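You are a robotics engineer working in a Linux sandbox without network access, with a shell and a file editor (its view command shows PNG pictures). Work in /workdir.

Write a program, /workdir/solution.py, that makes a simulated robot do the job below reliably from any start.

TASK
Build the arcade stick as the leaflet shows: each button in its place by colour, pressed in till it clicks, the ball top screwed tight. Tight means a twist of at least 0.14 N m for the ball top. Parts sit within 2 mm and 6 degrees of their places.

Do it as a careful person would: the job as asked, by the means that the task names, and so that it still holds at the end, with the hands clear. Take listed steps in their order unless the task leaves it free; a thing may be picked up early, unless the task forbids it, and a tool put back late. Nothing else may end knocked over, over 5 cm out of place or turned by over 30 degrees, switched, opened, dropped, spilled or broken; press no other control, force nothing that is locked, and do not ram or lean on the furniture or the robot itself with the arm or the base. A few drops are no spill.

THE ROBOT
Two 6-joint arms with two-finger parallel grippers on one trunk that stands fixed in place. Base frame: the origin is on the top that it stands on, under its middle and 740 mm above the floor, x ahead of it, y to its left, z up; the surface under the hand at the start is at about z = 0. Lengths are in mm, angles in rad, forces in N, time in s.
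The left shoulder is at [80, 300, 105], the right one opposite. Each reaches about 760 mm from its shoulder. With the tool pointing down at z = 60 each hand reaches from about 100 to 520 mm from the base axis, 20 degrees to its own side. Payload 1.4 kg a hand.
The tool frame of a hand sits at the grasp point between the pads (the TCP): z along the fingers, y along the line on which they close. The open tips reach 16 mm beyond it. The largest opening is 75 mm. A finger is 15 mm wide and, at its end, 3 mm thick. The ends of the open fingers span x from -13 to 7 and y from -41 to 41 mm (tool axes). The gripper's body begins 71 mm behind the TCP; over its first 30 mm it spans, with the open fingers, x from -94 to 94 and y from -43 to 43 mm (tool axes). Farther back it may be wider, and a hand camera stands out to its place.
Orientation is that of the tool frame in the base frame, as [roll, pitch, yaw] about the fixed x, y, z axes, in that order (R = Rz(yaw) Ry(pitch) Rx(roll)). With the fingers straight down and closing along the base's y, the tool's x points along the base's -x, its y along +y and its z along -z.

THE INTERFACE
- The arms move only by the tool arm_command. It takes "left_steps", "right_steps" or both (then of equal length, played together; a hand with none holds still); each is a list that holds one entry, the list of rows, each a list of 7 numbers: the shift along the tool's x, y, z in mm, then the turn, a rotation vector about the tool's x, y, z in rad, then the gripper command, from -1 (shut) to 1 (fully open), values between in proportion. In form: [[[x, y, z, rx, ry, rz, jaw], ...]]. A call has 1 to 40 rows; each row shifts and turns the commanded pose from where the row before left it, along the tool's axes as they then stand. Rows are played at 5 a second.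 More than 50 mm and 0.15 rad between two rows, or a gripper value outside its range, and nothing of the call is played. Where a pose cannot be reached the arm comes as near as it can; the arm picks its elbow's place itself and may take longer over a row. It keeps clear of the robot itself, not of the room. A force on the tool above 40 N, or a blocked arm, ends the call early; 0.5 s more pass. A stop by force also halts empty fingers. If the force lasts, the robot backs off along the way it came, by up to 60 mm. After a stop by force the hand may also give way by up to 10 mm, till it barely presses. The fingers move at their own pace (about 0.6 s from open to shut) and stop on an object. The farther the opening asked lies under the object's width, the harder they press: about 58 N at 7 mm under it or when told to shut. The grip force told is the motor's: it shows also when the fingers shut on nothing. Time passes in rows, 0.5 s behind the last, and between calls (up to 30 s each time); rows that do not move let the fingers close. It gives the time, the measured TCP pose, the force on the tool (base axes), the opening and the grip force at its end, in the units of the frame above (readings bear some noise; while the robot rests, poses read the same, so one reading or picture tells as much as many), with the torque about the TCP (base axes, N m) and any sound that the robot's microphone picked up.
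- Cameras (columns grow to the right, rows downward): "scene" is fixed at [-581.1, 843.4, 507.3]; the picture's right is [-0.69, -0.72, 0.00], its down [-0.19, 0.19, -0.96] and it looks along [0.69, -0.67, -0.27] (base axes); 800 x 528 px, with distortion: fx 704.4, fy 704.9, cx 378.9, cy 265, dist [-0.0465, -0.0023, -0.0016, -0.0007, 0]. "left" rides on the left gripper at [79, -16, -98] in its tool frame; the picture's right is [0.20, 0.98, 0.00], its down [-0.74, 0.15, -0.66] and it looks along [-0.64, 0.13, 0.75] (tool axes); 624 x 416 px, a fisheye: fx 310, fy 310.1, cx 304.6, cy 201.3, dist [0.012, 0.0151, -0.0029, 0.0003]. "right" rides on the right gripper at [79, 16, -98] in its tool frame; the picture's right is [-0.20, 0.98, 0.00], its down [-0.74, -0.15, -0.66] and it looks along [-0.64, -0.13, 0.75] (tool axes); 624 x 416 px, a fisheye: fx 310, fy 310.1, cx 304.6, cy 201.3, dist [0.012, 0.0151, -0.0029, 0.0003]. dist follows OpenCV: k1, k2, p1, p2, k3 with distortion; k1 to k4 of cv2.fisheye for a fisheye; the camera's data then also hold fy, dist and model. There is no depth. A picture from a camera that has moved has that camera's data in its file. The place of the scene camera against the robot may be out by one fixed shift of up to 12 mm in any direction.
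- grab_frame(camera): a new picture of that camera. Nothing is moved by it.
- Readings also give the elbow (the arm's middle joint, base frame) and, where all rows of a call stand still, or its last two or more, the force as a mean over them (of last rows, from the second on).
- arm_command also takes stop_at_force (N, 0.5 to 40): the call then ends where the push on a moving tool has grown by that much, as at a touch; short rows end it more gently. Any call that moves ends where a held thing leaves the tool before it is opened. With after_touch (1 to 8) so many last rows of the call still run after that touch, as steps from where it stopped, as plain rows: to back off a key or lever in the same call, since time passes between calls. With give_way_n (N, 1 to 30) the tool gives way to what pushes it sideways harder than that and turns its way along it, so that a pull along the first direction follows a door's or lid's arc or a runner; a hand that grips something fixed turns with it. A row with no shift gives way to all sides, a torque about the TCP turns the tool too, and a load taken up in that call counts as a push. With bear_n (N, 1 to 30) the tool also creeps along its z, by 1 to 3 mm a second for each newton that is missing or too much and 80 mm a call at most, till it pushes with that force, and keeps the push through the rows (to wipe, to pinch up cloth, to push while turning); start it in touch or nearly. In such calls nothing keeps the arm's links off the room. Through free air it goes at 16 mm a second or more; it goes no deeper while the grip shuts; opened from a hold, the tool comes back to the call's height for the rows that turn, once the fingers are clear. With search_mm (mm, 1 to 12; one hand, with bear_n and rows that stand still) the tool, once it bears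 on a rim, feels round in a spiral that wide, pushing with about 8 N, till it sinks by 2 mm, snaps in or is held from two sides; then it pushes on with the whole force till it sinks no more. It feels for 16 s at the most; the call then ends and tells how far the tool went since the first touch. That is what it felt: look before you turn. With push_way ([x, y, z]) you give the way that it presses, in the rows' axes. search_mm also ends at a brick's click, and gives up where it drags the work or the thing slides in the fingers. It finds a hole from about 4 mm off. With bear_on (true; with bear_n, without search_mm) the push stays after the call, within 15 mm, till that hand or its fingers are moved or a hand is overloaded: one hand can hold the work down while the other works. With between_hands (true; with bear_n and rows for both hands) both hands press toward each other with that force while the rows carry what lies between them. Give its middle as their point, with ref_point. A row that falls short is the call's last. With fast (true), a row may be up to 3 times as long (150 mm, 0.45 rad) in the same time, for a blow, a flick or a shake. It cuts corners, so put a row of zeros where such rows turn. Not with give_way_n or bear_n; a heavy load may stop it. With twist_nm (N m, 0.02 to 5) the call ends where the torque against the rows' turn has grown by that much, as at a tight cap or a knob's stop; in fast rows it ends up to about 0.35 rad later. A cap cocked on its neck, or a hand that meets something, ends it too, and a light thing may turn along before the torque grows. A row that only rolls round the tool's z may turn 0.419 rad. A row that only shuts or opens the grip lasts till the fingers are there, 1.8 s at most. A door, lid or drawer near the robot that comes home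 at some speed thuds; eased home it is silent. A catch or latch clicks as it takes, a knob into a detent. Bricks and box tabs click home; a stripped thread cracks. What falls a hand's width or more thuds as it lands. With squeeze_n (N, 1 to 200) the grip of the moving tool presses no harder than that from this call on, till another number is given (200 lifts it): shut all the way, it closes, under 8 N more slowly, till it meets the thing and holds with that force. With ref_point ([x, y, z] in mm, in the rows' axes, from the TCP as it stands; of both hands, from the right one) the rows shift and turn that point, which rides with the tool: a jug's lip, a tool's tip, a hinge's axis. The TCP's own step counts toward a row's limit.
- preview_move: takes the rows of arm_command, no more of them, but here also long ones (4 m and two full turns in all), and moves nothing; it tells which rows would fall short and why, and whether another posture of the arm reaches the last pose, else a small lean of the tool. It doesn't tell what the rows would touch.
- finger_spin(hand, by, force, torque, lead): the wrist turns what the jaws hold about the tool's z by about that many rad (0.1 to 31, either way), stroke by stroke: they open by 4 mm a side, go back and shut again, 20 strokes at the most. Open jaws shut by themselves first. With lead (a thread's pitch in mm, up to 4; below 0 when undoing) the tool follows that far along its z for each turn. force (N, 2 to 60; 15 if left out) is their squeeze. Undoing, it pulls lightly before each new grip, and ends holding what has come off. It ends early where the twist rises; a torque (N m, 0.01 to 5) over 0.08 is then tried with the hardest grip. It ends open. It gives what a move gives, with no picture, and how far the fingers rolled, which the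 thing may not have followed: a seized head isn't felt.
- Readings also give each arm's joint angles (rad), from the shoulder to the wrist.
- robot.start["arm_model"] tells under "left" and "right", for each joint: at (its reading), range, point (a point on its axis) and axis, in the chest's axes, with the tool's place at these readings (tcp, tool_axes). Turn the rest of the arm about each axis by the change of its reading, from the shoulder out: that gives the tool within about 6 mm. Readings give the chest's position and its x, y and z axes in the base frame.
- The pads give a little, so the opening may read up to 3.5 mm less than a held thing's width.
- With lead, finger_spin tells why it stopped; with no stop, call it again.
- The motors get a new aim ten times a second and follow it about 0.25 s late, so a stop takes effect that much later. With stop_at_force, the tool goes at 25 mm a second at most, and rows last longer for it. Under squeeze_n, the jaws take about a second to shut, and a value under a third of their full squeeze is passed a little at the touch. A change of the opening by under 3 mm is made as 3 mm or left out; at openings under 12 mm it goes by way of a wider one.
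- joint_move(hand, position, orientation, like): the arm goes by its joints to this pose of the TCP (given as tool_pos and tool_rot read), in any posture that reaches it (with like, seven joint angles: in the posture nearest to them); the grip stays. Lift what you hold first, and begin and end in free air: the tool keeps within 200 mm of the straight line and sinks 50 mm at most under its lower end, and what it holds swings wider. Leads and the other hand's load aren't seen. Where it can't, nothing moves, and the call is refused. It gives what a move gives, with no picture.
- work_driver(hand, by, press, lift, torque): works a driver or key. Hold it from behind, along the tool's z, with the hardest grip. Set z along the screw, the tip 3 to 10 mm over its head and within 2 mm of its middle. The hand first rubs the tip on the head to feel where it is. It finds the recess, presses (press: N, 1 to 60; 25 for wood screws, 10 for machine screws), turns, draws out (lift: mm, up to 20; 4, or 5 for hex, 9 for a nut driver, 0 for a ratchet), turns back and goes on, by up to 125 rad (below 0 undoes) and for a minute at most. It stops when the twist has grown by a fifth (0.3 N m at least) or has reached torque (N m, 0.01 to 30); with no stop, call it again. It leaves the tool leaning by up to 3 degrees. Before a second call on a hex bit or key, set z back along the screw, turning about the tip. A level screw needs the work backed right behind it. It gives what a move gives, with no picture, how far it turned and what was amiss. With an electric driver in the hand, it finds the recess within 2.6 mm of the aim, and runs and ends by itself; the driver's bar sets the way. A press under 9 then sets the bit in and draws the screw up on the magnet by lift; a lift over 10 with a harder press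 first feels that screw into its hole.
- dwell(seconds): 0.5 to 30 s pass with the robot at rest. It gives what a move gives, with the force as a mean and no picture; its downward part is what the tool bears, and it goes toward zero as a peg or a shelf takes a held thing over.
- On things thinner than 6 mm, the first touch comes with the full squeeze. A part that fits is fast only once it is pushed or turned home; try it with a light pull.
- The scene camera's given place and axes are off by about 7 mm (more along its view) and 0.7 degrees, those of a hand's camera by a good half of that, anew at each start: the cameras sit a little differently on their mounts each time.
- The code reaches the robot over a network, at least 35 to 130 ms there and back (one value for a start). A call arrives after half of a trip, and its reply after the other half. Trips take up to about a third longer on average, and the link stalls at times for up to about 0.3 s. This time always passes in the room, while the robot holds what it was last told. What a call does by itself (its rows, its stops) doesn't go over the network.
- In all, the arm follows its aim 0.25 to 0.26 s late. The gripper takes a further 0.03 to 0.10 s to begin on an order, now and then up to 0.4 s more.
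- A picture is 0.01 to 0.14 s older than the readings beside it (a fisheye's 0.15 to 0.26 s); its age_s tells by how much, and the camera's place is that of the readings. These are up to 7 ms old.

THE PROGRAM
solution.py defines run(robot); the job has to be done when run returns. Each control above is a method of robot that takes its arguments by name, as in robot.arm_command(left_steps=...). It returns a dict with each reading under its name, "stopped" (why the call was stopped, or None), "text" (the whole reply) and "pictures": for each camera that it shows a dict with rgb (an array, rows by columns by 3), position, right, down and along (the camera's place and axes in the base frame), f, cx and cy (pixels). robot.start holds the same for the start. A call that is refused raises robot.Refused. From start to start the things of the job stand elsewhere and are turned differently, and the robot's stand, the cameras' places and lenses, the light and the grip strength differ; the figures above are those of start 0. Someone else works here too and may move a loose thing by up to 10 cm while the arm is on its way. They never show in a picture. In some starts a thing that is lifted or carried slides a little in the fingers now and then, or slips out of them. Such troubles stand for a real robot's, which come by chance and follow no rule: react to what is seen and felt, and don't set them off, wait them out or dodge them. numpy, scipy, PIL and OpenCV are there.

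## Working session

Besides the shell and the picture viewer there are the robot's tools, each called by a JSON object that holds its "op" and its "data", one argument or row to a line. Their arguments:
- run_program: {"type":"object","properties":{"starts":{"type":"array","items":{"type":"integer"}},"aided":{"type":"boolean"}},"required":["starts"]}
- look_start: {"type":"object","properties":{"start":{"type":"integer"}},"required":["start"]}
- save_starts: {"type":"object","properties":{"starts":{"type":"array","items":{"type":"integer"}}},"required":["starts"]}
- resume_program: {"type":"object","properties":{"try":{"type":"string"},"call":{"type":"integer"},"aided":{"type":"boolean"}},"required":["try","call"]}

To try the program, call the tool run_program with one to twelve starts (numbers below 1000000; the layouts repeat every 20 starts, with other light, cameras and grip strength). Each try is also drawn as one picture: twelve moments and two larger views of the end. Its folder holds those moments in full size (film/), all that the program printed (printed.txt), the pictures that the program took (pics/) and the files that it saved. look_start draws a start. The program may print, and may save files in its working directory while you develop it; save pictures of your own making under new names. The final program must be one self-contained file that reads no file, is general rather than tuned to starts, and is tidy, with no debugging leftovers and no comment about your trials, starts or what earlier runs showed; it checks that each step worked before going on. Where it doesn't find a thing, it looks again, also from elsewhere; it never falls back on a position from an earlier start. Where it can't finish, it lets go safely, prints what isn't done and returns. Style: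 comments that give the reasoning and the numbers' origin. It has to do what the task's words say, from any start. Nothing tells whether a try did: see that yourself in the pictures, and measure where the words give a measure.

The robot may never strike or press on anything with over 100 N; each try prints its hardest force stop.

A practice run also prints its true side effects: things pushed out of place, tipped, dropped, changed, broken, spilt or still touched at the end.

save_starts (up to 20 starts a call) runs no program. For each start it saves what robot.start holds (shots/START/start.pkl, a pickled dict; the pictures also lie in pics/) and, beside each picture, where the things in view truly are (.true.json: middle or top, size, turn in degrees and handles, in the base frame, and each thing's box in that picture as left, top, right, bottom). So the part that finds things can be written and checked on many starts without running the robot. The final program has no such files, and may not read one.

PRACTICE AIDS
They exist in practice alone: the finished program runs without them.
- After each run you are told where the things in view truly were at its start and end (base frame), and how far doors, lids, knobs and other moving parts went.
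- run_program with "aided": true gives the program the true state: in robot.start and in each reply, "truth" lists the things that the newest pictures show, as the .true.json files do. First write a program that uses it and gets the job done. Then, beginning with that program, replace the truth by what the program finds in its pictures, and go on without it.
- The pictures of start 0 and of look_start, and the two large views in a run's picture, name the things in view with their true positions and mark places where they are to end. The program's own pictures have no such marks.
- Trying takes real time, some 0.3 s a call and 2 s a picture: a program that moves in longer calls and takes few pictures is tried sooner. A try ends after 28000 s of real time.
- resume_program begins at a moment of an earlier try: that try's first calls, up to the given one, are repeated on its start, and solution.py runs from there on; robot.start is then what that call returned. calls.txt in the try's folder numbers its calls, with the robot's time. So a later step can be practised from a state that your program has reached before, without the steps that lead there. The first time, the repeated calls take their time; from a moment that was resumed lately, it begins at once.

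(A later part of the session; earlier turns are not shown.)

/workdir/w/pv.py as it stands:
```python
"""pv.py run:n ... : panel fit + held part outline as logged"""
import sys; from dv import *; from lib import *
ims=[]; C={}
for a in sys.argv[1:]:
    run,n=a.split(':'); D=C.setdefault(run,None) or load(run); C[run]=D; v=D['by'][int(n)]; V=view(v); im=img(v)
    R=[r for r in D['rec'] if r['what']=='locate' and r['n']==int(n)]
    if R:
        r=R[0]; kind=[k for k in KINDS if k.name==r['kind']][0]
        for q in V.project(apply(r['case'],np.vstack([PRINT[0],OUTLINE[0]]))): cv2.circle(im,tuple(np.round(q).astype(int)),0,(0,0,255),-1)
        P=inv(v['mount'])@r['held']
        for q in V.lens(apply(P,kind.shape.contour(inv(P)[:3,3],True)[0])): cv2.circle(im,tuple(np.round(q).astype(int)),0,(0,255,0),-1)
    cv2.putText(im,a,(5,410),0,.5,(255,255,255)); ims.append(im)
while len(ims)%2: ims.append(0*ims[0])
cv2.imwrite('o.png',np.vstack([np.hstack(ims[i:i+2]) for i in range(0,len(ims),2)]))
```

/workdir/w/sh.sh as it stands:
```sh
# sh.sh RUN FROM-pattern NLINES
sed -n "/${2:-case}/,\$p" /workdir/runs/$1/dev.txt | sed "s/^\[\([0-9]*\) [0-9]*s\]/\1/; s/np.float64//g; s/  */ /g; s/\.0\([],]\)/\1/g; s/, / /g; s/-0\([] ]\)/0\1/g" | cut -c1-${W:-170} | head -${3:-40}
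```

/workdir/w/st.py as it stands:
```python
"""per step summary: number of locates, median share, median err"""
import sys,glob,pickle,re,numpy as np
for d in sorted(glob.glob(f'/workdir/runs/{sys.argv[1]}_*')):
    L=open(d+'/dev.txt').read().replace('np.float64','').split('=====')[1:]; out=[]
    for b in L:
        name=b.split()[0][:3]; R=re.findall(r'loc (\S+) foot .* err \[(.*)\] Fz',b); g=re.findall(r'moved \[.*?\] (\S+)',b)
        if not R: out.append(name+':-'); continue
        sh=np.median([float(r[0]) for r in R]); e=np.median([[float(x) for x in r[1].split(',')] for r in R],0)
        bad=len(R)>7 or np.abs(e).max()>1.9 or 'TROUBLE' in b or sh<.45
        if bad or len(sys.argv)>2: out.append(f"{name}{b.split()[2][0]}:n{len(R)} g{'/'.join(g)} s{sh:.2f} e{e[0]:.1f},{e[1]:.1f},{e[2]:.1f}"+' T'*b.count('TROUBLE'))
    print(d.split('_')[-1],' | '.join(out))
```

{"op": "run_program", "data": {
  "starts": [101,106,108,111,112,113,114,115,116,117,118,119],
  "aided": true
}}

```text
start 101: the program ran to its end; ended at 855 s after 524 calls; force stops 0; side effects: none; picture: runs/018_start101/film.png
truly, at the start (base frame, mm): shaft sleeve middle [386.0, 276.0, 17.0], turned -178.0 degrees; dust washer middle [245.0, 206.0, 12.0], turned -90.0 degrees; teal button middle [430.0, 176.0, 20.0], turned -90.0 degrees; yellow button middle [390.0, -298.0, 20.0], turned 45.0 degrees; red button middle [276.0, 310.0, 19.0], turned 74.0 degrees; purple button middle [305.0, -204.0, 20.0], turned -90.0 degrees; red button middle [483.0, -193.0, 20.0], turned -102.0 degrees; purple button middle [484.0, 312.0, 19.0], turned -74.0 degrees; yellow button middle [289.0, -273.0, 20.0], turned -135.0 degrees; teal button middle [363.0, 185.0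, 20.0], turned 14.0 degrees; small white button middle [403.0, 240.0, 20.0], turned -20.0 degrees; small white button middle [530.0, -286.0, 16.0], turned 120.0 degrees; ball top middle [370.0, -204.0, 21.0], turned -90.0 degrees; microfibre cloth middle [335.0, 462.0, 15.0], its own corners [[419.0, 430.0, 9.0], [357.0, 485.0, 1.0], [215.0, 510.0, 1.0], [357.0, 359.0, 1.0]], 26% lying open; arcade stick case middle [350.0, -14.0, 48.0], turned -90.0 degrees; arcade kit mat middle [350.0, -14.0, 7.0], turned -90.0 degrees
truly, at the end (base frame, mm): shaft sleeve middle [346.0, 74.0, 69.0], turned 159.0 degrees; dust washer middle [346.0, 73.0, 57.0], turned -107.0 degrees; teal button middle [354.0, -11.0, 48.0], turned -85.0 degrees; yellow button middle [367.0, -48.0, 48.0], turned 45.0 degrees; red button middle [313.0, -11.0, 48.0], turned 90.0 degrees; purple button middle [326.0, -48.0, 48.0], turned -60.0 degrees; red button middle [367.0, -85.0, 48.0], turned -90.0 degrees; purple button middle [360.0, -122.0, 48.0], turned 151.0 degrees; yellow button middle [326.0, -85.0, 48.0], turned -90.0 degrees; teal button middle [319.0, -122.0, 48.0], turned -31.0 degrees; small white button middle [416.0, -31.0, 48.0], turned -19.0 degrees; small white button middle [416.0, 7.0, 48.0], turned 165.0 degrees; ball top middle [346.0, 73.0, 99.0], turned -60.0 degrees; microfibre cloth middle [335.0, 462.0, 15.0], its own corners [[419.0, 430.0, 9.0], [357.0, 485.0, 1.0], [215.0, 510.0, 1.0], [357.0, 359.0, 1.0]], 26% lying open; arcade stick case middle [350.0, -15.0, 48.0], turned -90.0 degrees
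teal button: the left arm stopped: stopped in row 5 (left hand): the held thing left the tool; the commanded pose is now the measured one
The arcade stick is built.

start 106: the program ran to its end; ended at 842 s after 496 calls; force stops 0; side effects: none; picture: runs/018_start106/film.png
truly, at the start (base frame, mm): shaft sleeve middle [201.0, 356.0, 13.0], turned 73.0 degrees; dust washer middle [245.0, 306.0, 12.0], turned -90.0 degrees; teal button middle [496.0, 186.0, 19.0], turned -150.0 degrees; yellow button middle [392.0, -219.0, 20.0], turned 171.0 degrees; red button middle [305.0, 341.0, 20.0], turned -90.0 degrees; purple button middle [305.0, -104.0, 20.0], turned -90.0 degrees; red button middle [435.0, -104.0, 20.0], turned -90.0 degrees; purple button middle [435.0, 341.0, 20.0], turned -90.0 degrees; yellow button middle [283.0, -216.0, 20.0], turned 78.0 degrees; teal button middle [365.0, 276.0, 20.0], turned -90.0 degrees; small white button middle [370.0, 341.0, 20.0], turned -90.0 degrees; small white button middle [557.0, -193.0, 16.0], turned 12.0 degrees; ball top middle [370.0, -104.0, 21.0], turned -90.0 degrees; arcade stick case middle [350.0, 86.0, 48.0], turned -90.0 degrees; arcade kit mat middle [350.0, 86.0, 7.0], turned -90.0 degrees; microfibre cloth middle [335.0, 562.0, 15.0], its own corners [[419.0, 530.0, 9.0], [357.0, 585.0, 1.0], [215.0, 610.0, 1.0], [357.0, 459.0, 1.0]], 26% lying open
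truly, at the end (base frame, mm): shaft sleeve middle [346.0, 175.0, 69.0], turned -18.0 degrees; dust washer middle [346.0, 174.0, 57.0], turned -104.0 degrees; teal button middle [319.0, -20.0, 48.0], turned 137.0 degrees; yellow button middle [367.0, 54.0, 48.0], turned -159.0 degrees; red button middle [367.0, 17.0, 48.0], turned -135.0 degrees; purple button middle [326.0, 54.0, 48.0], turned -75.0 degrees; red button middle [313.0, 91.0, 48.0], turned -45.0 degrees; purple button middle [360.0, -20.0, 48.0], turned -135.0 degrees; yellow button middle [326.0, 17.0, 48.0], turned 78.0 degrees; teal button middle [354.0, 91.0, 48.0], turned -105.0 degrees; small white button middle [416.0, 71.0, 48.0], turned -135.0 degrees; small white button middle [416.0, 109.0, 48.0], turned 43.0 degrees; ball top middle [346.0, 175.0, 99.0], turned -66.0 degrees; microfibre cloth middle [335.0, 562.0, 15.0], its own corners [[419.0, 530.0, 9.0], [357.0, 585.0, 1.0], [215.0, 610.0, 1.0], [357.0, 459.0, 1.0]], 26% lying open; arcade stick case middle [350.0, 87.0, 48.0], turned -90.0 degrees; arcade kit mat middle [350.0, 86.0, 7.0], turned -90.0 degrees
The arcade stick is built.

start 108: the program ran to its end; ended at 853 s after 527 calls; force stops 0; side effects: none; picture: runs/018_start108/film.png
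truly, at the start (base frame, mm): shaft sleeve middle [194.0, 220.0, 6.0], turned -93.0 degrees; dust washer middle [245.0, 306.0, 12.0], turned -90.0 degrees; teal button middle [430.0, 276.0, 20.0], turned -90.0 degrees; yellow button middle [370.0, -169.0, 20.0], turned -90.0 degrees; red button middle [264.0, 359.0, 20.0], turned 115.0 degrees; purple button middle [204.0, -59.0, 19.0], turned -87.0 degrees; red button middle [435.0, -104.0, 20.0], turned -90.0 degrees; purple button middle [427.0, 384.0, 20.0], turned 84.0 degrees; yellow button middle [282.0, -214.0, 20.0], turned -45.0 degrees; teal button middle [365.0, 276.0, 20.0], turned -90.0 degrees; small white button middle [370.0, 341.0, 20.0], turned -90.0 degrees; small white button middle [435.0, -169.0, 20.0], turned -90.0 degrees; ball top middle [332.0, -110.0, 21.0], turned 149.0 degrees; arcade stick case middle [350.0, 86.0, 48.0], turned -90.0 degrees; arcade kit mat middle [350.0, 86.0, 7.0], turned -90.0 degrees; arcade stick leaflet middle [612.0, 108.0, 133.0], turned -89.0 degrees
truly, at the end (base frame, mm): shaft sleeve middle [346.0, 174.0, 69.0], turned 6.0 degrees; dust washer middle [347.0, 174.0, 57.0], turned -120.0 degrees; teal button middle [320.0, -21.0, 48.0], turned -120.0 degrees; yellow button middle [368.0, 53.0, 48.0], turned -75.0 degrees; red button middle [368.0, 16.0, 48.0], turned 55.0 degrees; purple button middle [327.0, 53.0, 48.0], turned -56.0 degrees; red button middle [314.0, 90.0, 48.0], turned -105.0 degrees; purple button middle [361.0, -21.0, 48.0], turned 9.0 degrees; yellow button middle [327.0, 16.0, 48.0], turned -22.0 degrees; teal button middle [355.0, 90.0, 48.0], turned -105.0 degrees; small white button middle [417.0, 70.0, 48.0], turned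 -135.0 degrees; small white button middle [417.0, 108.0, 48.0], turned -60.0 degrees; ball top middle [347.0, 174.0, 99.0], turned -166.0 degrees; microfibre cloth middle [335.0, 562.0, 15.0], its own corners [[419.0, 530.0, 9.0], [357.0, 585.0, 1.0], [215.0, 610.0, 1.0], [357.0, 459.0, 1.0]], 26% lying open; arcade stick case middle [351.0, 86.0, 48.0], turned -90.0 degrees; arcade kit mat middle [350.0, 86.0, 7.0], turned -90.0 degrees
The arcade stick is built.

start 111: the program ran to its end; ended at 827 s after 505 calls; force stops 0; side effects: none; picture: runs/018_start111/film.png
truly, at the start (base frame, mm): shaft sleeve middle [232.0, 206.0, 17.0], turned 40.0 degrees; dust washer middle [245.0, 256.0, 12.0], turned -90.0 degrees; teal button middle [459.0, 223.0, 20.0], turned -84.0 degrees; yellow button middle [426.0, -318.0, 16.0], turned 25.0 degrees; red button middle [257.0, 308.0, 20.0], turned -8.0 degrees; purple button middle [305.0, -154.0, 20.0], turned -90.0 degrees; red button middle [471.0, -164.0, 20.0], turned -162.0 degrees; purple button middle [441.0, 309.0, 20.0], turned 13.0 degrees; yellow button middle [258.0, -248.0, 20.0], turned 70.0 degrees; teal button middle [365.0, 226.0, 20.0], turned -90.0 degrees; small white button middle [370.0, 291.0, 20.0], turned -90.0 degrees; small white button middle [454.0, -259.0, 20.0], turned -60.0 degrees; ball top middle [414.0, -163.0, 21.0], turned 129.0 degrees; microfibre cloth middle [335.0, 512.0, 15.0], its own corners [[419.0, 480.0, 9.0], [357.0, 535.0, 1.0], [215.0, 560.0, 1.0], [357.0, 409.0, 1.0]], 26% lying open; arcade stick case middle [350.0, 36.0, 48.0], turned -90.0 degrees; arcade kit mat middle [350.0, 36.0, 7.0], turned -90.0 degrees
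truly, at the end (base frame, mm): shaft sleeve middle [346.0, 124.0, 69.0], turned 52.0 degrees; dust washer middle [347.0, 124.0, 57.0], turned -97.0 degrees; teal button middle [354.0, 40.0, 48.0], turned -114.0 degrees; yellow button middle [367.0, 3.0, 48.0], turned 73.0 degrees; red button middle [367.0, -34.0, 48.0], turned -83.0 degrees; purple button middle [326.0, 3.0, 48.0], turned -134.0 degrees; red button middle [313.0, 40.0, 48.0], turned -132.0 degrees; purple button middle [360.0, -71.0, 48.0], turned -33.0 degrees; yellow button middle [326.0, -34.0, 48.0], turned 100.0 degrees; teal button middle [319.0, -71.0, 48.0], turned -135.0 degrees; small white button middle [416.0, 58.0, 48.0], turned -120.0 degrees; small white button middle [416.0, 20.0, 48.0], turned -15.0 degrees; ball top middle [346.0, 124.0, 99.0], turned 174.0 degrees; microfibre cloth middle [335.0, 512.0, 15.0], its own corners [[419.0, 480.0, 9.0], [357.0, 535.0, 1.0], [215.0, 560.0, 1.0], [357.0, 409.0, 1.0]], 26% lying open; arcade stick case middle [350.0, 36.0, 48.0], turned -90.0 degrees; arcade kit mat middle [350.0, 36.0, 7.0], turned -90.0 degrees
The arcade stick is built.

start 112: the program ran to its end; ended at 1690 s after 1108 calls; force stops 0; side effects: none; picture: runs/018_start112/film.png
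truly, at the start (base frame, mm): shaft sleeve middle [478.0, 337.0, 17.0], turned 137.0 degrees; dust washer middle [245.0, 306.0, 12.0], turned -90.0 degrees; teal button middle [477.0, 284.0, 20.0], turned 167.0 degrees; yellow button middle [375.0, -219.0, 20.0], turned -16.0 degrees; red button middle [308.0, 303.0, 20.0], turned -45.0 degrees; purple button middle [320.0, -146.0, 20.0], turned -104.0 degrees; red button middle [435.0, -104.0, 20.0], turned -90.0 degrees; purple button middle [426.0, 396.0, 20.0], turned -42.0 degrees; yellow button middle [271.0, -200.0, 20.0], turned 143.0 degrees; teal button middle [365.0, 276.0, 20.0], turned -90.0 degrees; small white button middle [370.0, 359.0, 20.0], turned 108.0 degrees; small white button middle [516.0, -148.0, 16.0], turned -101.0 degrees; ball top middle [370.0, -104.0, 21.0], turned -90.0 degrees; arcade stick case middle [350.0, 86.0, 48.0], turned -90.0 degrees; arcade kit mat middle [350.0, 86.0, 7.0], turned -90.0 degrees; arcade stick leaflet middle [615.0, 119.0, 133.0], turned -89.0 degrees
truly, at the end (base frame, mm): shaft sleeve middle [346.0, 174.0, 69.0], turned 74.0 degrees; dust washer middle [347.0, 174.0, 57.0], turned -120.0 degrees; teal button middle [319.0, -21.0, 48.0], turned 107.0 degrees; yellow button middle [326.0, 16.0, 48.0], turned 45.0 degrees; red button middle [367.0, 16.0, 48.0], turned -119.0 degrees; purple button middle [326.0, 53.0, 48.0], turned -89.0 degrees; red button middle [314.0, 90.0, 48.0], turned -45.0 degrees; purple button middle [360.0, -21.0, 48.0], turned -102.0 degrees; yellow button middle [367.0, 53.0, 48.0], turned 159.0 degrees; teal button middle [355.0, 90.0, 48.0], turned -104.0 degrees; small white button middle [416.0, 70.0, 48.0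], turned 64.0 degrees; small white button middle [417.0, 108.0, 48.0], turned 3.0 degrees; ball top middle [347.0, 174.0, 99.0], turned -45.0 degrees; microfibre cloth middle [335.0, 562.0, 15.0], its own corners [[419.0, 530.0, 9.0], [357.0, 585.0, 1.0], [215.0, 610.0, 1.0], [357.0, 459.0, 1.0]], 26% lying open; arcade stick case middle [351.0, 86.0, 48.0], turned -90.0 degrees; arcade kit mat middle [350.0, 86.0, 7.0], turned -90.0 degrees
white button: the panel is not to be seen
purple button: it is not seen in its place
purple button: it is never where it was last seen
The arcade stick is built.

start 113: the program ran to its end; ended at 854 s after 482 calls; force stops 0; side effects: none; picture: runs/018_start113/film.png
truly, at the start (base frame, mm): shaft sleeve middle [324.0, 203.0, 17.0], turned 26.0 degrees; dust washer middle [245.0, 256.0, 12.0], turned -90.0 degrees; teal button middle [430.0, 226.0, 20.0], turned -90.0 degrees; yellow button middle [370.0, -219.0, 20.0], turned -90.0 degrees; red button middle [261.0, 331.0, 20.0], turned 11.0 degrees; purple button middle [305.0, -154.0, 20.0], turned -90.0 degrees; red button middle [435.0, -154.0, 20.0], turned -90.0 degrees; purple button middle [468.0, 304.0, 20.0], turned -100.0 degrees; yellow button middle [249.0, -248.0, 20.0], turned -90.0 degrees; teal button middle [365.0, 226.0, 20.0], turned -90.0 degrees; small white button middle [370.0, 320.0, 20.0], turned -17.0 degrees; small white button middle [421.0, -248.0, 20.0], turned 87.0 degrees; ball top middle [370.0, -154.0, 21.0], turned -90.0 degrees; microfibre cloth middle [335.0, 512.0, 15.0], its own corners [[419.0, 480.0, 9.0], [357.0, 535.0, 1.0], [215.0, 560.0, 1.0], [357.0, 409.0, 1.0]], 26% lying open; arcade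 stick case middle [350.0, 36.0, 48.0], turned -90.0 degrees; arcade kit mat middle [350.0, 36.0, 7.0], turned -90.0 degrees
truly, at the end (base frame, mm): shaft sleeve middle [346.0, 126.0, 69.0], turned -97.0 degrees; dust washer middle [346.0, 126.0, 57.0], turned -120.0 degrees; teal button middle [319.0, -69.0, 48.0], turned -134.0 degrees; yellow button middle [367.0, 5.0, 48.0], turned -60.0 degrees; red button middle [313.0, 42.0, 48.0], turned -64.0 degrees; purple button middle [360.0, -69.0, 48.0], turned -60.0 degrees; red button middle [367.0, -32.0, 48.0], turned -60.0 degrees; purple button middle [326.0, 5.0, 48.0], turned -144.0 degrees; yellow button middle [326.0, -32.0, 48.0], turned -44.0 degrees; teal button middle [354.0, 42.0, 48.0], turned -135.0 degrees; small white button middle [416.0, 60.0, 48.0], turned -46.0 degrees; small white button middle [416.0, 22.0, 48.0], turned 117.0 degrees; ball top middle [346.0, 126.0, 99.0], turned -74.0 degrees; microfibre cloth middle [335.0, 512.0, 15.0], its own corners [[419.0, 480.0, 9.0], [357.0, 535.0, 1.0], [215.0, 560.0, 1.0], [357.0, 409.0, 1.0]], 26% lying open; arcade stick case middle [350.0, 38.0, 48.0], turned -90.0 degrees; arcade kit mat middle [350.0, 37.0, 7.0], turned -90.0 degrees
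The arcade stick is built.

start 114: the program ran to its end; ended at 665 s after 376 calls; force stops 0; side effects: none; picture: runs/018_start114/film.png
truly, at the start (base frame, mm): shaft sleeve middle [144.0, 235.0, 6.0], turned 85.0 degrees; dust washer middle [195.0, 206.0, 12.0], turned -90.0 degrees; teal button middle [446.0, 197.0, 19.0], turned -97.0 degrees; yellow button middle [313.0, -285.0, 20.0], turned 43.0 degrees; red button middle [272.0, 251.0, 20.0], turned 56.0 degrees; purple button middle [257.0, -221.0, 20.0], turned 71.0 degrees; red button middle [430.0, -157.0, 20.0], turned -121.0 degrees; purple button middle [434.0, 288.0, 20.0], turned 162.0 degrees; yellow button middle [222.0, -311.0, 20.0], turned -64.0 degrees; teal button middle [325.0, 205.0, 20.0], turned 5.0 degrees; small white button middle [347.0, 304.0, 20.0], turned -153.0 degrees; small white button middle [431.0, -314.0, 20.0], turned 47.0 degrees; ball top middle [320.0, -204.0, 21.0], turned -90.0 degrees; microfibre cloth middle [285.0, 462.0, 15.0], its own corners [[369.0, 430.0, 9.0], [307.0, 485.0, 1.0], [165.0, 510.0, 1.0], [307.0, 359.0, 1.0]], 26% lying open; arcade stick case middle [300.0, -14.0, 48.0], turned -90.0 degrees; arcade kit mat middle [300.0, -14.0, 7.0], turned -90.0 degrees
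truly, at the end (base frame, mm): shaft sleeve middle [144.0, 235.0, 6.0], turned 85.0 degrees; dust washer middle [195.0, 205.0, 12.0], turned -90.0 degrees; teal button middle [457.0, 91.0, 16.0], turned 74.0 degrees; yellow button middle [275.0, -85.0, 48.0], turned 103.0 degrees; red button middle [262.0, -11.0, 48.0], turned 10.0 degrees; purple button middle [275.0, -48.0, 48.0], turned 87.0 degrees; red button middle [316.0, -85.0, 48.0], turned -90.0 degrees; purple button middle [309.0, -122.0, 48.0], turned 102.0 degrees; yellow button middle [316.0, -48.0, 48.0], turned -65.0 degrees; teal button middle [303.0, -11.0, 48.0], turned -25.0 degrees; small white button middle [365.0, -31.0, 48.0], turned 162.0 degrees; small white button middle [365.0, 7.0, 48.0], turned 91.0 degrees; ball top middle [319.0, -205.0, 21.0], turned -90.0 degrees; arcade stick case middle [299.0, -15.0, 48.0], turned -90.0 degrees; microfibre cloth middle [285.0, 462.0, 15.0], its own corners [[369.0, 430.0, 9.0], [307.0, 485.0, 1.0], [165.0, 510.0, 1.0], [307.0, 359.0, 1.0]], 26% lying open; arcade kit mat middle [300.0, -15.0, 7.0], turned -90.0 degrees
teal button: held as it is, it cannot be brought to its place
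teal button: the panel is not to be seen
teal button: the left arm stopped: out of reach
teal button: the left arm stopped: out of reach
teal button: the left arm stopped: out of reach
teal button: the left arm stopped: out of reach
teal button: the left arm stopped: out of reach
teal button: the left arm stopped: out of reach
Stopped: too many tries. Not done: teal button, shaft sleeve, dust washer, ball top.

start 115: the program ran to its end; ended at 973 s after 572 calls; force stops 0; side effects: none; picture: runs/018_start115/film.png
truly, at the start (base frame, mm): shaft sleeve middle [274.0, 277.0, 17.0], turned 73.0 degrees; dust washer middle [195.0, 306.0, 12.0], turned -90.0 degrees; teal button middle [380.0, 276.0, 20.0], turned -90.0 degrees; yellow button middle [335.0, -170.0, 20.0], turned -128.0 degrees; red button middle [185.0, 359.0, 20.0], turned -29.0 degrees; purple button middle [171.0, -41.0, 20.0], turned -86.0 degrees; red button middle [408.0, -106.0, 20.0], turned 0.0 degrees; purple button middle [410.0, 380.0, 20.0], turned -26.0 degrees; yellow button middle [234.0, -202.0, 20.0], turned -173.0 degrees; teal button middle [315.0, 276.0, 20.0], turned -90.0 degrees; small white button middle [320.0, 341.0, 20.0], turned -90.0 degrees; small white button middle [350.0, -229.0, 20.0], turned -169.0 degrees; ball top middle [320.0, -104.0, 21.0], turned -90.0 degrees; arcade stick case middle [300.0, 86.0, 48.0], turned -90.0 degrees; arcade kit mat middle [300.0, 86.0, 7.0], turned -90.0 degrees; microfibre cloth middle [285.0, 562.0, 15.0], its own corners [[369.0, 530.0, 9.0], [307.0, 585.0, 1.0], [165.0, 610.0, 1.0], [307.0, 459.0, 1.0]], 26% lying open
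truly, at the end (base frame, mm): shaft sleeve middle [297.0, 175.0, 69.0], turned 51.0 degrees; dust washer middle [297.0, 175.0, 57.0], turned -132.0 degrees; teal button middle [270.0, -20.0, 48.0], turned -135.0 degrees; yellow button middle [318.0, 54.0, 48.0], turned -97.0 degrees; red button middle [318.0, 17.0, 48.0], turned -43.0 degrees; purple button middle [277.0, 54.0, 48.0], turned -131.0 degrees; red button middle [264.0, 91.0, 48.0], turned 30.0 degrees; purple button middle [311.0, -20.0, 48.0], turned -101.0 degrees; yellow button middle [277.0, 17.0, 48.0], turned -127.0 degrees; teal button middle [305.0, 91.0, 48.0], turned -119.0 degrees; small white button middle [367.0, 109.0, 48.0], turned -134.0 degrees; small white button middle [367.0, 71.0, 48.0], turned -138.0 degrees; ball top middle [297.0, 175.0, 99.0], turned -60.0 degrees; microfibre cloth middle [285.0, 562.0, 15.0], its own corners [[369.0, 530.0, 9.0], [307.0, 585.0, 1.0], [165.0, 610.0, 1.0], [307.0, 459.0, 1.0]], 26% lying open; arcade stick case middle [301.0, 87.0, 48.0], turned -90.0 degrees; arcade kit mat middle [301.0, 87.0, 7.0], turned -90.0 degrees
dust washer: it does not pass the sleeve
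dust washer: the jaws stand at 0 mm
ball top: the ball has left the shaft
The arcade stick is built.

start 116: the program ran to its end; ended at 826 s after 497 calls; force stops 0; side effects: none; picture: runs/018_start116/film.png
truly, at the start (base frame, mm): shaft sleeve middle [163.0, -56.0, 17.0], turned -159.0 degrees; dust washer middle [195.0, 256.0, 12.0], turned -90.0 degrees; teal button middle [380.0, 226.0, 20.0], turned -90.0 degrees; yellow button middle [322.0, -264.0, 20.0], turned 34.0 degrees; red button middle [255.0, 291.0, 20.0], turned -90.0 degrees; purple button middle [266.0, -165.0, 20.0], turned -72.0 degrees; red button middle [404.0, -163.0, 20.0], turned -163.0 degrees; purple button middle [382.0, 320.0, 20.0], turned 98.0 degrees; yellow button middle [188.0, -201.0, 20.0], turned -122.0 degrees; teal button middle [315.0, 226.0, 20.0], turned -90.0 degrees; small white button middle [329.0, 319.0, 20.0], turned 22.0 degrees; small white button middle [480.0, -317.0, 16.0], turned -165.0 degrees; ball top middle [320.0, -154.0, 21.0], turned -90.0 degrees; microfibre cloth middle [285.0, 512.0, 15.0], its own corners [[369.0, 480.0, 9.0], [307.0, 535.0, 1.0], [165.0, 560.0, 1.0], [307.0, 409.0, 1.0]], 26% lying open; arcade stick case middle [300.0, 36.0, 48.0], turned -90.0 degrees; arcade kit mat middle [300.0, 36.0, 7.0], turned -90.0 degrees
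truly, at the end (base frame, mm): shaft sleeve middle [296.0, 125.0, 69.0], turned -110.0 degrees; dust washer middle [296.0, 125.0, 57.0], turned -148.0 degrees; teal button middle [269.0, -70.0, 48.0], turned -135.0 degrees; yellow button middle [317.0, 4.0, 48.0], turned 49.0 degrees; red button middle [317.0, -33.0, 48.0], turned -136.0 degrees; purple button middle [310.0, -70.0, 48.0], turned -57.0 degrees; red button middle [263.0, 41.0, 48.0], turned -102.0 degrees; purple button middle [276.0, 4.0, 48.0], turned 38.0 degrees; yellow button middle [276.0, -33.0, 48.0], turned -91.0 degrees; teal button middle [304.0, 41.0, 48.0], turned -119.0 degrees; small white button middle [366.0, 59.0, 48.0], turned -23.0 degrees; small white button middle [366.0, 21.0, 48.0], turned -135.0 degrees; ball top middle [296.0, 125.0, 99.0], turned -45.0 degrees; microfibre cloth middle [285.0, 512.0, 15.0], its own corners [[369.0, 480.0, 9.0], [307.0, 535.0, 1.0], [165.0, 560.0, 1.0], [307.0, 409.0, 1.0]], 26% lying open; arcade stick case middle [300.0, 37.0, 48.0], turned -90.0 degrees; arcade kit mat middle [300.0, 37.0, 7.0], turned -90.0 degrees
red button: the left arm stopped: stopped in row 5 (left hand): the held thing left the tool; the commanded pose is now the measured one
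The arcade stick is built.

start 117: the program ran to its end; ended at 819 s after 484 calls; force stops 0; side effects: none; picture: runs/018_start117/film.png
truly, at the start (base frame, mm): shaft sleeve middle [399.0, 339.0, 17.0], turned 31.0 degrees; dust washer middle [245.0, 256.0, 12.0], turned -90.0 degrees; teal button middle [430.0, 226.0, 20.0], turned -90.0 degrees; yellow button middle [366.0, -265.0, 20.0], turned 79.0 degrees; red button middle [303.0, 328.0, 20.0], turned 157.0 degrees; purple button middle [305.0, -154.0, 20.0], turned -90.0 degrees; red button middle [453.0, -163.0, 20.0], turned 171.0 degrees; purple button middle [477.0, 322.0, 20.0], turned 20.0 degrees; yellow button middle [274.0, -247.0, 20.0], turned 135.0 degrees; teal button middle [365.0, 226.0, 20.0], turned -90.0 degrees; small white button middle [370.0, 291.0, 20.0], turned -90.0 degrees; small white button middle [470.0, -244.0, 20.0], turned -162.0 degrees; ball top middle [370.0, -154.0, 21.0], turned -90.0 degrees; microfibre cloth middle [335.0, 512.0, 15.0], its own corners [[419.0, 480.0, 9.0], [357.0, 535.0, 1.0], [215.0, 560.0, 1.0], [357.0, 409.0, 1.0]], 26% lying open; arcade stick case middle [350.0, 36.0, 48.0], turned -90.0 degrees; arcade kit mat middle [350.0, 36.0, 7.0], turned -90.0 degrees
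truly, at the end (base frame, mm): shaft sleeve middle [346.0, 124.0, 69.0], turned 1.0 degrees; dust washer middle [346.0, 124.0, 57.0], turned -105.0 degrees; teal button middle [319.0, -71.0, 48.0], turned -135.0 degrees; yellow button middle [367.0, 3.0, 48.0], turned 168.0 degrees; red button middle [367.0, -34.0, 48.0], turned 113.0 degrees; purple button middle [326.0, 3.0, 48.0], turned -46.0 degrees; red button middle [313.0, 40.0, 48.0], turned -158.0 degrees; purple button middle [360.0, -71.0, 48.0], turned -24.0 degrees; yellow button middle [326.0, -34.0, 48.0], turned 166.0 degrees; teal button middle [354.0, 40.0, 48.0], turned -119.0 degrees; small white button middle [416.0, 58.0, 48.0], turned -120.0 degrees; small white button middle [416.0, 20.0, 48.0], turned -116.0 degrees; ball top middle [346.0, 124.0, 99.0], turned -90.0 degrees; microfibre cloth middle [335.0, 512.0, 15.0], its own corners [[419.0, 480.0, 9.0], [357.0, 535.0, 1.0], [215.0, 560.0, 1.0], [357.0, 409.0, 1.0]], 26% lying open; arcade stick case middle [350.0, 36.0, 48.0], turned -90.0 degrees; arcade kit mat middle [350.0, 36.0, 7.0], turned -90.0 degrees
The arcade stick is built.

start 118: the program ran to its end; ended at 829 s after 499 calls; force stops 0; side effects: none; picture: runs/018_start118/film.png
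truly, at the start (base frame, mm): shaft sleeve middle [437.0, 317.0, 17.0], turned 147.0 degrees; dust washer middle [245.0, 256.0, 12.0], turned -90.0 degrees; teal button middle [497.0, 187.0, 19.0], turned -80.0 degrees; yellow button middle [370.0, -219.0, 20.0], turned -90.0 degrees; red button middle [339.0, 301.0, 20.0], turned 24.0 degrees; purple button middle [205.0, -129.0, 19.0], turned -125.0 degrees; red button middle [435.0, -154.0, 20.0], turned -90.0 degrees; purple button middle [453.0, 270.0, 20.0], turned 17.0 degrees; yellow button middle [217.0, -264.0, 20.0], turned 82.0 degrees; teal button middle [365.0, 226.0, 20.0], turned -90.0 degrees; small white button middle [387.0, 292.0, 20.0], turned -3.0 degrees; small white button middle [435.0, -219.0, 20.0], turned -90.0 degrees; ball top middle [370.0, -154.0, 21.0], turned -90.0 degrees; microfibre cloth middle [335.0, 512.0, 15.0], its own corners [[419.0, 480.0, 9.0], [357.0, 535.0, 1.0], [215.0, 560.0, 1.0], [357.0, 409.0, 1.0]], 26% lying open; arcade stick case middle [350.0, 36.0, 48.0], turned -90.0 degrees; arcade kit mat middle [350.0, 36.0, 7.0], turned -90.0 degrees
truly, at the end (base frame, mm): shaft sleeve middle [346.0, 124.0, 69.0], turned 118.0 degrees; dust washer middle [347.0, 124.0, 57.0], turned -60.0 degrees; teal button middle [319.0, -71.0, 48.0], turned -138.0 degrees; yellow button middle [367.0, 3.0, 48.0], turned -104.0 degrees; red button middle [367.0, -34.0, 48.0], turned -22.0 degrees; purple button middle [326.0, 3.0, 48.0], turned -92.0 degrees; red button middle [313.0, 40.0, 48.0], turned -105.0 degrees; purple button middle [360.0, -71.0, 48.0], turned 2.0 degrees; yellow button middle [326.0, -34.0, 48.0], turned 157.0 degrees; teal button middle [354.0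, 40.0, 48.0], turned -120.0 degrees; small white button middle [416.0, 20.0, 48.0], turned -33.0 degrees; small white button middle [416.0, 58.0, 48.0], turned -60.0 degrees; ball top middle [346.0, 124.0, 99.0], turned -45.0 degrees; microfibre cloth middle [335.0, 512.0, 15.0], its own corners [[419.0, 480.0, 9.0], [357.0, 535.0, 1.0], [215.0, 560.0, 1.0], [357.0, 409.0, 1.0]], 26% lying open; arcade stick case middle [350.0, 36.0, 48.0], turned -90.0 degrees; arcade kit mat middle [350.0, 36.0, 7.0], turned -90.0 degrees
The arcade stick is built.

start 119: the program ran to its end; ended at 948 s after 564 calls; force stops 0; side effects: none; picture: runs/018_start119/film.png
truly, at the start (base frame, mm): shaft sleeve middle [237.0, 165.0, 17.0], turned -77.0 degrees; dust washer middle [245.0, 206.0, 12.0], turned -90.0 degrees; teal button middle [430.0, 176.0, 20.0], turned -90.0 degrees; yellow button middle [370.0, -269.0, 20.0], turned -90.0 degrees; red button middle [298.0, 312.0, 19.0], turned 97.0 degrees; purple button middle [222.0, -154.0, 20.0], turned 105.0 degrees; red button middle [435.0, -204.0, 20.0], turned -90.0 degrees; purple button middle [499.0, 240.0, 18.0], turned 93.0 degrees; yellow button middle [218.0, -245.0, 20.0], turned 179.0 degrees; teal button middle [365.0, 190.0, 20.0], turned -118.0 degrees; small white button middle [383.0, 285.0, 20.0], turned 142.0 degrees; small white button middle [422.0, -308.0, 20.0], turned 152.0 degrees; ball top middle [370.0, -204.0, 21.0], turned -90.0 degrees; microfibre cloth middle [335.0, 462.0, 15.0], its own corners [[419.0, 430.0, 9.0], [357.0, 485.0, 1.0], [215.0, 510.0, 1.0], [357.0, 359.0, 1.0]], 26% lying open; arcade stick case middle [350.0, -14.0, 48.0], turned -90.0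 degrees; arcade kit mat middle [350.0, -14.0, 7.0], turned -90.0 degrees
truly, at the end (base frame, mm): shaft sleeve middle [346.0, 75.0, 69.0], turned -3.0 degrees; dust washer middle [347.0, 75.0, 57.0], turned -113.0 degrees; teal button middle [319.0, -120.0, 48.0], turned -136.0 degrees; yellow button middle [367.0, -46.0, 48.0], turned -60.0 degrees; red button middle [367.0, -83.0, 48.0], turned -23.0 degrees; purple button middle [360.0, -120.0, 48.0], turned 120.0 degrees; red button middle [313.0, -9.0, 48.0], turned -61.0 degrees; purple button middle [326.0, -46.0, 48.0], turned 4.0 degrees; yellow button middle [326.0, -83.0, 48.0], turned -121.0 degrees; teal button middle [354.0, -9.0, 48.0], turned -148.0 degrees; small white button middle [416.0, 9.0, 48.0], turned 52.0 degrees; small white button middle [416.0, -29.0, 48.0], turned -179.0 degrees; ball top middle [347.0, 75.0, 99.0], turned -60.0 degrees; microfibre cloth middle [335.0, 462.0, 15.0], its own corners [[419.0, 430.0, 9.0], [357.0, 485.0, 1.0], [215.0, 510.0, 1.0], [357.0, 359.0, 1.0]], 26% lying open; arcade stick case middle [350.0, -13.0, 48.0], turned -90.0 degrees
purple button: held as it is, it cannot be brought to its place
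dust washer: it does not pass the sleeve
The arcade stick is built.
```

```bash
cd /workdir; W=200 sh w/sh.sh 018_start114 "teal button 9" 40
```

```text
278 ===== teal button 9 t 427.9
278 meas teal v187 d186 True 1.44 [439 192 20] tilt 19/15 err [-2.6 1.2 0.5]
279 travel L [437 191 67] pitch 0.28 roll 0.01 j6 0.3 slack 0.65
281 meas teal v281 d163 True 1.43 [439 191 20] tilt 24/15 err [-2.1 0.4 1.1]
283 meas teal v283 d139 True 1.18 [436 191 18] tilt 169/15 err [-5.2 0 -0.8]
286 grip 31.6 moved [-4.6 0.2 0.3] 0.6 [3.1 0.2 18.1] [0.46 0 0.89] F [2.6 -0.9 -0.2]
286 insert
286 TROUBLE in insert held as it is it cannot be brought to its place
286 recover
286 set_down
286 travel L [133 163 64] pitch -0.62 roll 0.00 j6 0.6 slack 0.27
291 travel L [257 -119 95] pitch 0.30 roll 0.00 j6 0.1 slack 0.43
293 in_place False [ 4. 4. -8.]
293 meas teal v291 d178 True 1.55 [132 152 16] tilt 88/85 err [-1.6 0.7 -0.4]
293 travel L [145 155 55] pitch 0.24 roll -0.00 j6 -1.9 slack 0.18
295 meas shaft v295 d166 True 1.65 [139 233 6] tilt 91/90 err [0.4 -1.1 0.3]
295 meas teal v295 d163 True 1.41 [133 153 17] tilt 86/85 err [0 -1.3 0.8]
295 travel L [147 156 56] pitch 0.20 roll -0.00 j6 -1.9 slack 0.20
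297 meas teal v297 d168 True 1.46 [133 153 16] tilt 85/85 err [0.8 -1 0.5]
299 meas teal v299 d144 True 1.08 [134 154 16] tilt 81/85 err [-0.4 -2.3 0.3]
302 grip 31.2 moved [0.1 0 -2.4] 0.62 [-12.6 0 10.7] [0.94 0 -0.33] F [-0.3 -0.9 -1.1]
302 NOT DIRECT
302 set_down
302 travel L [116 24 57] pitch 0.17 roll -0.00 j6 0.1 slack 0.66
307 meas teal v307 d167 True 1.45 [119 12 17] tilt 92/85 err [-1 0.7 0.6]
307 travel L [114 28 52] pitch 0.80 roll 0.00 j6 0.1 slack 0.42
309 meas teal v309 d153 True 1.33 [118 13 15] tilt 84/85 err [-1.9 0 -0.6]
311 meas teal v311 d147 False 0.84 [118 13 15] tilt 98/85 err [-1.9 -0.1 -0.6]
314 grip 31.2 moved [0.7 -0.1 0.2] 0.89 [-9 -0.1 14.2] [0.64 0 -0.77] F [0.2 -1.6 -0.6]
314 insert
314 travel L [262 -124 99] pitch -0.70 roll -0.00 j6 1.6 slack 0.40
316 loc 0.58 foot [-1.2 -0.6 11.4] slid [0.7 0.2 -0.1] tilt 0/3 err [0.3 -0.6 0.6] Fz 1.0
318 loc 0.47 foot [0.8 -0.6 6.2] slid [0.8 0.1 0] tilt 0/4 err [0.1 0.1 1.4] Fz 0.3
320 loc 0.66 foot [-0.5 0.1 4.6] slid [0.7 0.2 0] tilt 0/3 err [-0.5 0.2 0.8] Fz -1.1
323 loc 0.61 foot [-0.3 -0.5 -8.6] slid [0.8 0.1 -0.1] tilt 0/3 err [0.5 0.2 0.5] Fz 8.7
325 loc 0.55 foot [0.5 -0.7 4.9] slid [0.6 0.2 0] tilt 0/3 err [0.6 -0.6 5] Fz -0.1
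327 loc 0.50 foot [0.5 0.5 9] slid [0.6 0.1 0] tilt 0/4 err [1.1 -1.7 8.2] Fz -0.9
329 loc 0.57 foot [-0.5 0.9 5.2] slid [0.5 0.3 0] tilt 0/3 err [0.9 -0.5 5.3] Fz 1.5
331 loc 0.58 foot [0.9 0 4.9] slid [0.6 0.2 0] tilt 0/3 err [1.6 -0.7 6] Fz -1.0
333 loc 0.48 foot [0.9 -1 -4.2] slid [0.7 0 0] tilt 0/3 err [0.9 -0.9 6] Fz 4.2
```

```bash
cd /workdir; W=170 sh w/sh.sh 018_start114 "^\[333" 26; cd w; python3 pv.py 018_start114:281 018_start114:283 018_start114:323 018_start114:331
```

```text
333 loc 0.48 foot [0.9 -1 -4.2] slid [0.7 0 0] tilt 0/3 err [0.9 -0.9 6] Fz 4.2
335 loc 0.34 foot [0.9 -1.5 4.5] slid [0.4 0.1 0] tilt 0/3 err [1.6 -0.7 9.6] Fz -1.2
337 loc 0.48 foot [-2.1 0.6 9.8] slid [0.4 0.2 0] tilt 0/4 err [2.1 -0.9 8.9] Fz 0.1
339 loc 0.47 foot [-0.2 -1.3 7.5] slid [0.4 0 0] tilt 1/3 err [1.4 -1.3 9.7] Fz 3.0
341 loc 0.37 foot [-2.4 -0.3 9.5] slid [0.4 0 0] tilt 1/3 err [1.3 -1.1 9.6] Fz 6.4
343 loc 0.41 foot [-2.4 -0.1 9.4] slid [0.4 0.1 0] tilt 1/2 err [1.4 -0.9 9.5] Fz 12.2
345 loc 0.46 foot [-2.6 0.1 9.4] slid [0.4 0.1 0] tilt 1/3 err [1.8 -1.4 9.6] Fz 13.7
347 loc 0.46 foot [-2.5 0.2 9.2] slid [0.4 0.1 0] tilt 1/3 err [1.9 -1.3 9.3] Fz 16.4
349 loc 0.51 foot [-3.3 0.9 8.1] slid [0.3 0.2 -0.1] tilt 1/2 err [1.1 -0.7 8.2] Fz 26.5
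351 TROUBLE in locate the panel is not to be seen
351 recover
351 set_down
351 travel L [119 100 61] pitch -0.70 roll 0.00 j6 -1.7 slack 0.39
354 > arm_command {} [118.1 91.2 67.1] F [-4.5 -2.2 11.6] M [1.22 1.07 0.66] w 31.2 52.9 ["left hand out of reach approached as far as the arm can: row 1 (row 1: the arm 
355 TROUBLE in slide the left arm stopped: out of reach
355 recover
355 set_down
355 travel L [119 100 61] pitch -0.70 roll 0.00 j6 -1.7 slack 0.39
357 > arm_command {} [114.9 93 64.6] F [-3.6 -2.8 8.7] M [0.89 0.75 0.57] w 31.2 52.8 ["left hand out of reach approached as far as the arm can: row 1 (row 1: the arm wou
358 TROUBLE in slide the left arm stopped: out of reach
358 recover
358 set_down
358 travel L [119 100 61] pitch -0.70 roll 0.00 j6 -1.7 slack 0.39
360 > arm_command {} [114.6 92.6 67.7] F [-1.7 -2.7 1.1] M [0.12 0.15 0.3] w 31.2 53.5 ["left hand out of reach approached as far as the arm can: row 1 (row 1: the arm wo
361 TROUBLE in slide the left arm stopped: out of reach
361 recover
```

View /workdir/w/o.png

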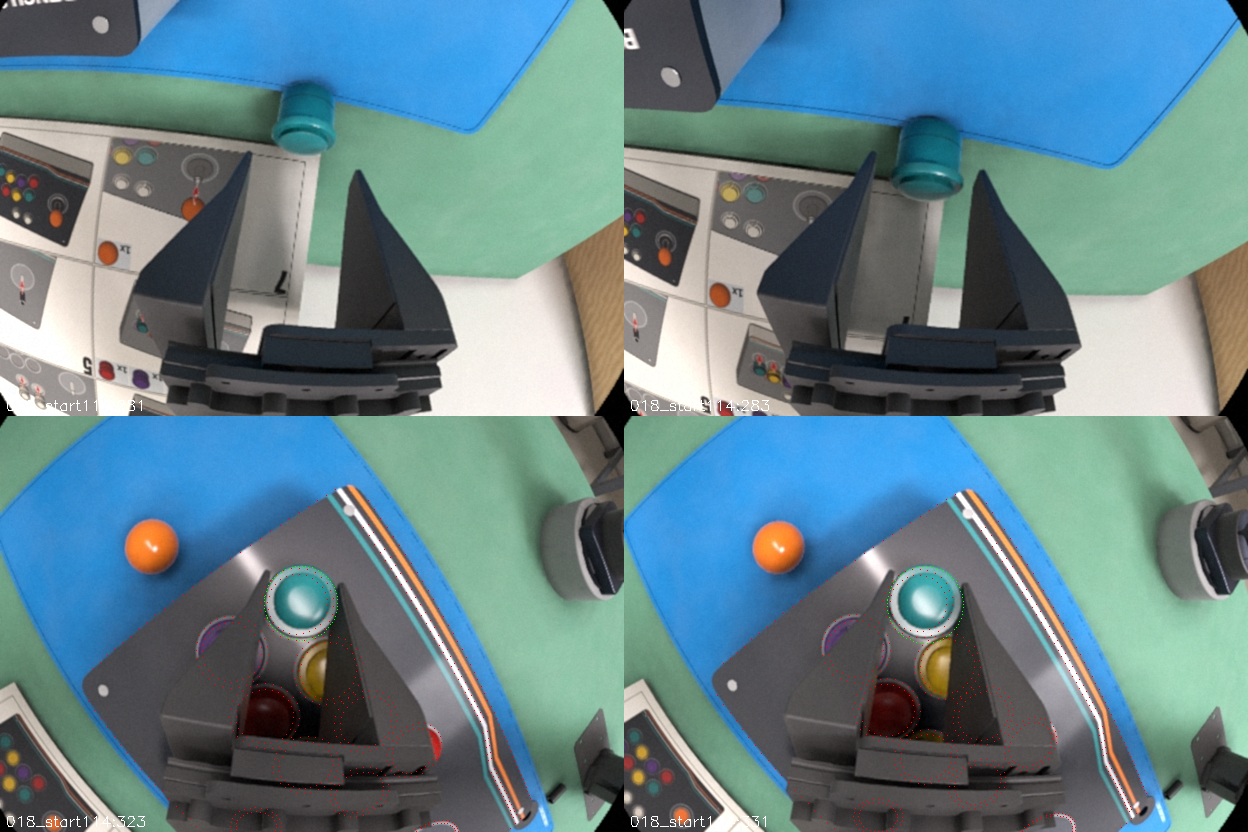

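```bash
cd /workdir; grep "^\[354" runs/018_start114/dev.txt | cut -c1-700; ls runs/018_start114/film; python3 w/st.py 018 | cut -c1-250
```

```text
[354 738s]    > arm_command {} [118.1, 91.2, 67.1] F [-4.5, -2.2, 11.6] M [1.22, 1.07, 0.66] w 31.2 52.9 ["left hand out of reach, approached as far as the arm can: row 1 (row 1: the arm would meet the robot's body; short by 5.0 mm and 0.0 rad)"] 
00_0s.png
01_32s.png
02_67s.png
03_98s.png
04_129s.png
05_162s.png
06_214s.png
07_268s.png
08_334s.png
09_413s.png
10_541s.png
11_665s.png
start101 tea2:n4 g0.69/0.77 s0.77 e0.3,-0.3,0.4 T | balN:n11 g0.95 s0.95 e-0.9,0.2,-0.5
start106 pur5:n2 g0.52 s0.66 e-2.1,-0.6,1.4 | shaN:n2 g0.88 s0.53 e3.4,0.4,-2.5 | balN:n9 g0.95 s0.88 e0.2,-0.3,-0.7
start108 shaN:n3 g0.43 s0.41 e0.2,0.0,0.5 | dusN:n15 g0.85 s0.81 e0.2,0.2,0.1 | balN:n19 g0.98 s0.89 e-1.2,-0.2,0.4
start111 whi1:n2 g0.67 s0.35 e2.0,-0.2,-1.4 | dusN:n11 g0.77 s0.66 e1.1,0.0,-0.8
start112 whi0:n6 g0.55/0.77 s0.46 e-2.0,-0.2,1.5 T | pur7:n2 g0.61 s0.64 e0.8,0.3,-0.3 T | shaN:n2 g1.0 s0.64 e2.3,0.2,-1.9 | balN:n13 g0.99 s0.86 e-1.2,-0.3,0.0
start113 
start114 tea9:n17 g0.6/0.62/0.89 s0.48 e1.1,-0.7,8.2 T T T T T T T T T T
start115 dusN:n23 g0.82/0.93 s0.28 e0.7,-0.3,-1.2 T T | balN:n3 g1.0 s0.89 e-0.6,-0.4,0.2 T
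start116 red4:n3 g0.87 s0.91 e-0.5,0.0,0.1 T
start117 
start118 whi0:n2 g0.67 s0.45 e-2.0,0.3,1.6 | tea9:n2 g0.66 s0.42 e-0.2,0.5,0.4
start119 pur5:n4 g0.74/0.57 s0.67 e0.6,0.1,-1.8 T | tea9:n4 g0.59 s0.63 e2.2,0.6,-2.3 | dusN:n23 g0.92/0.88 s0.75 e0.6,0.0,-0.5 T
```

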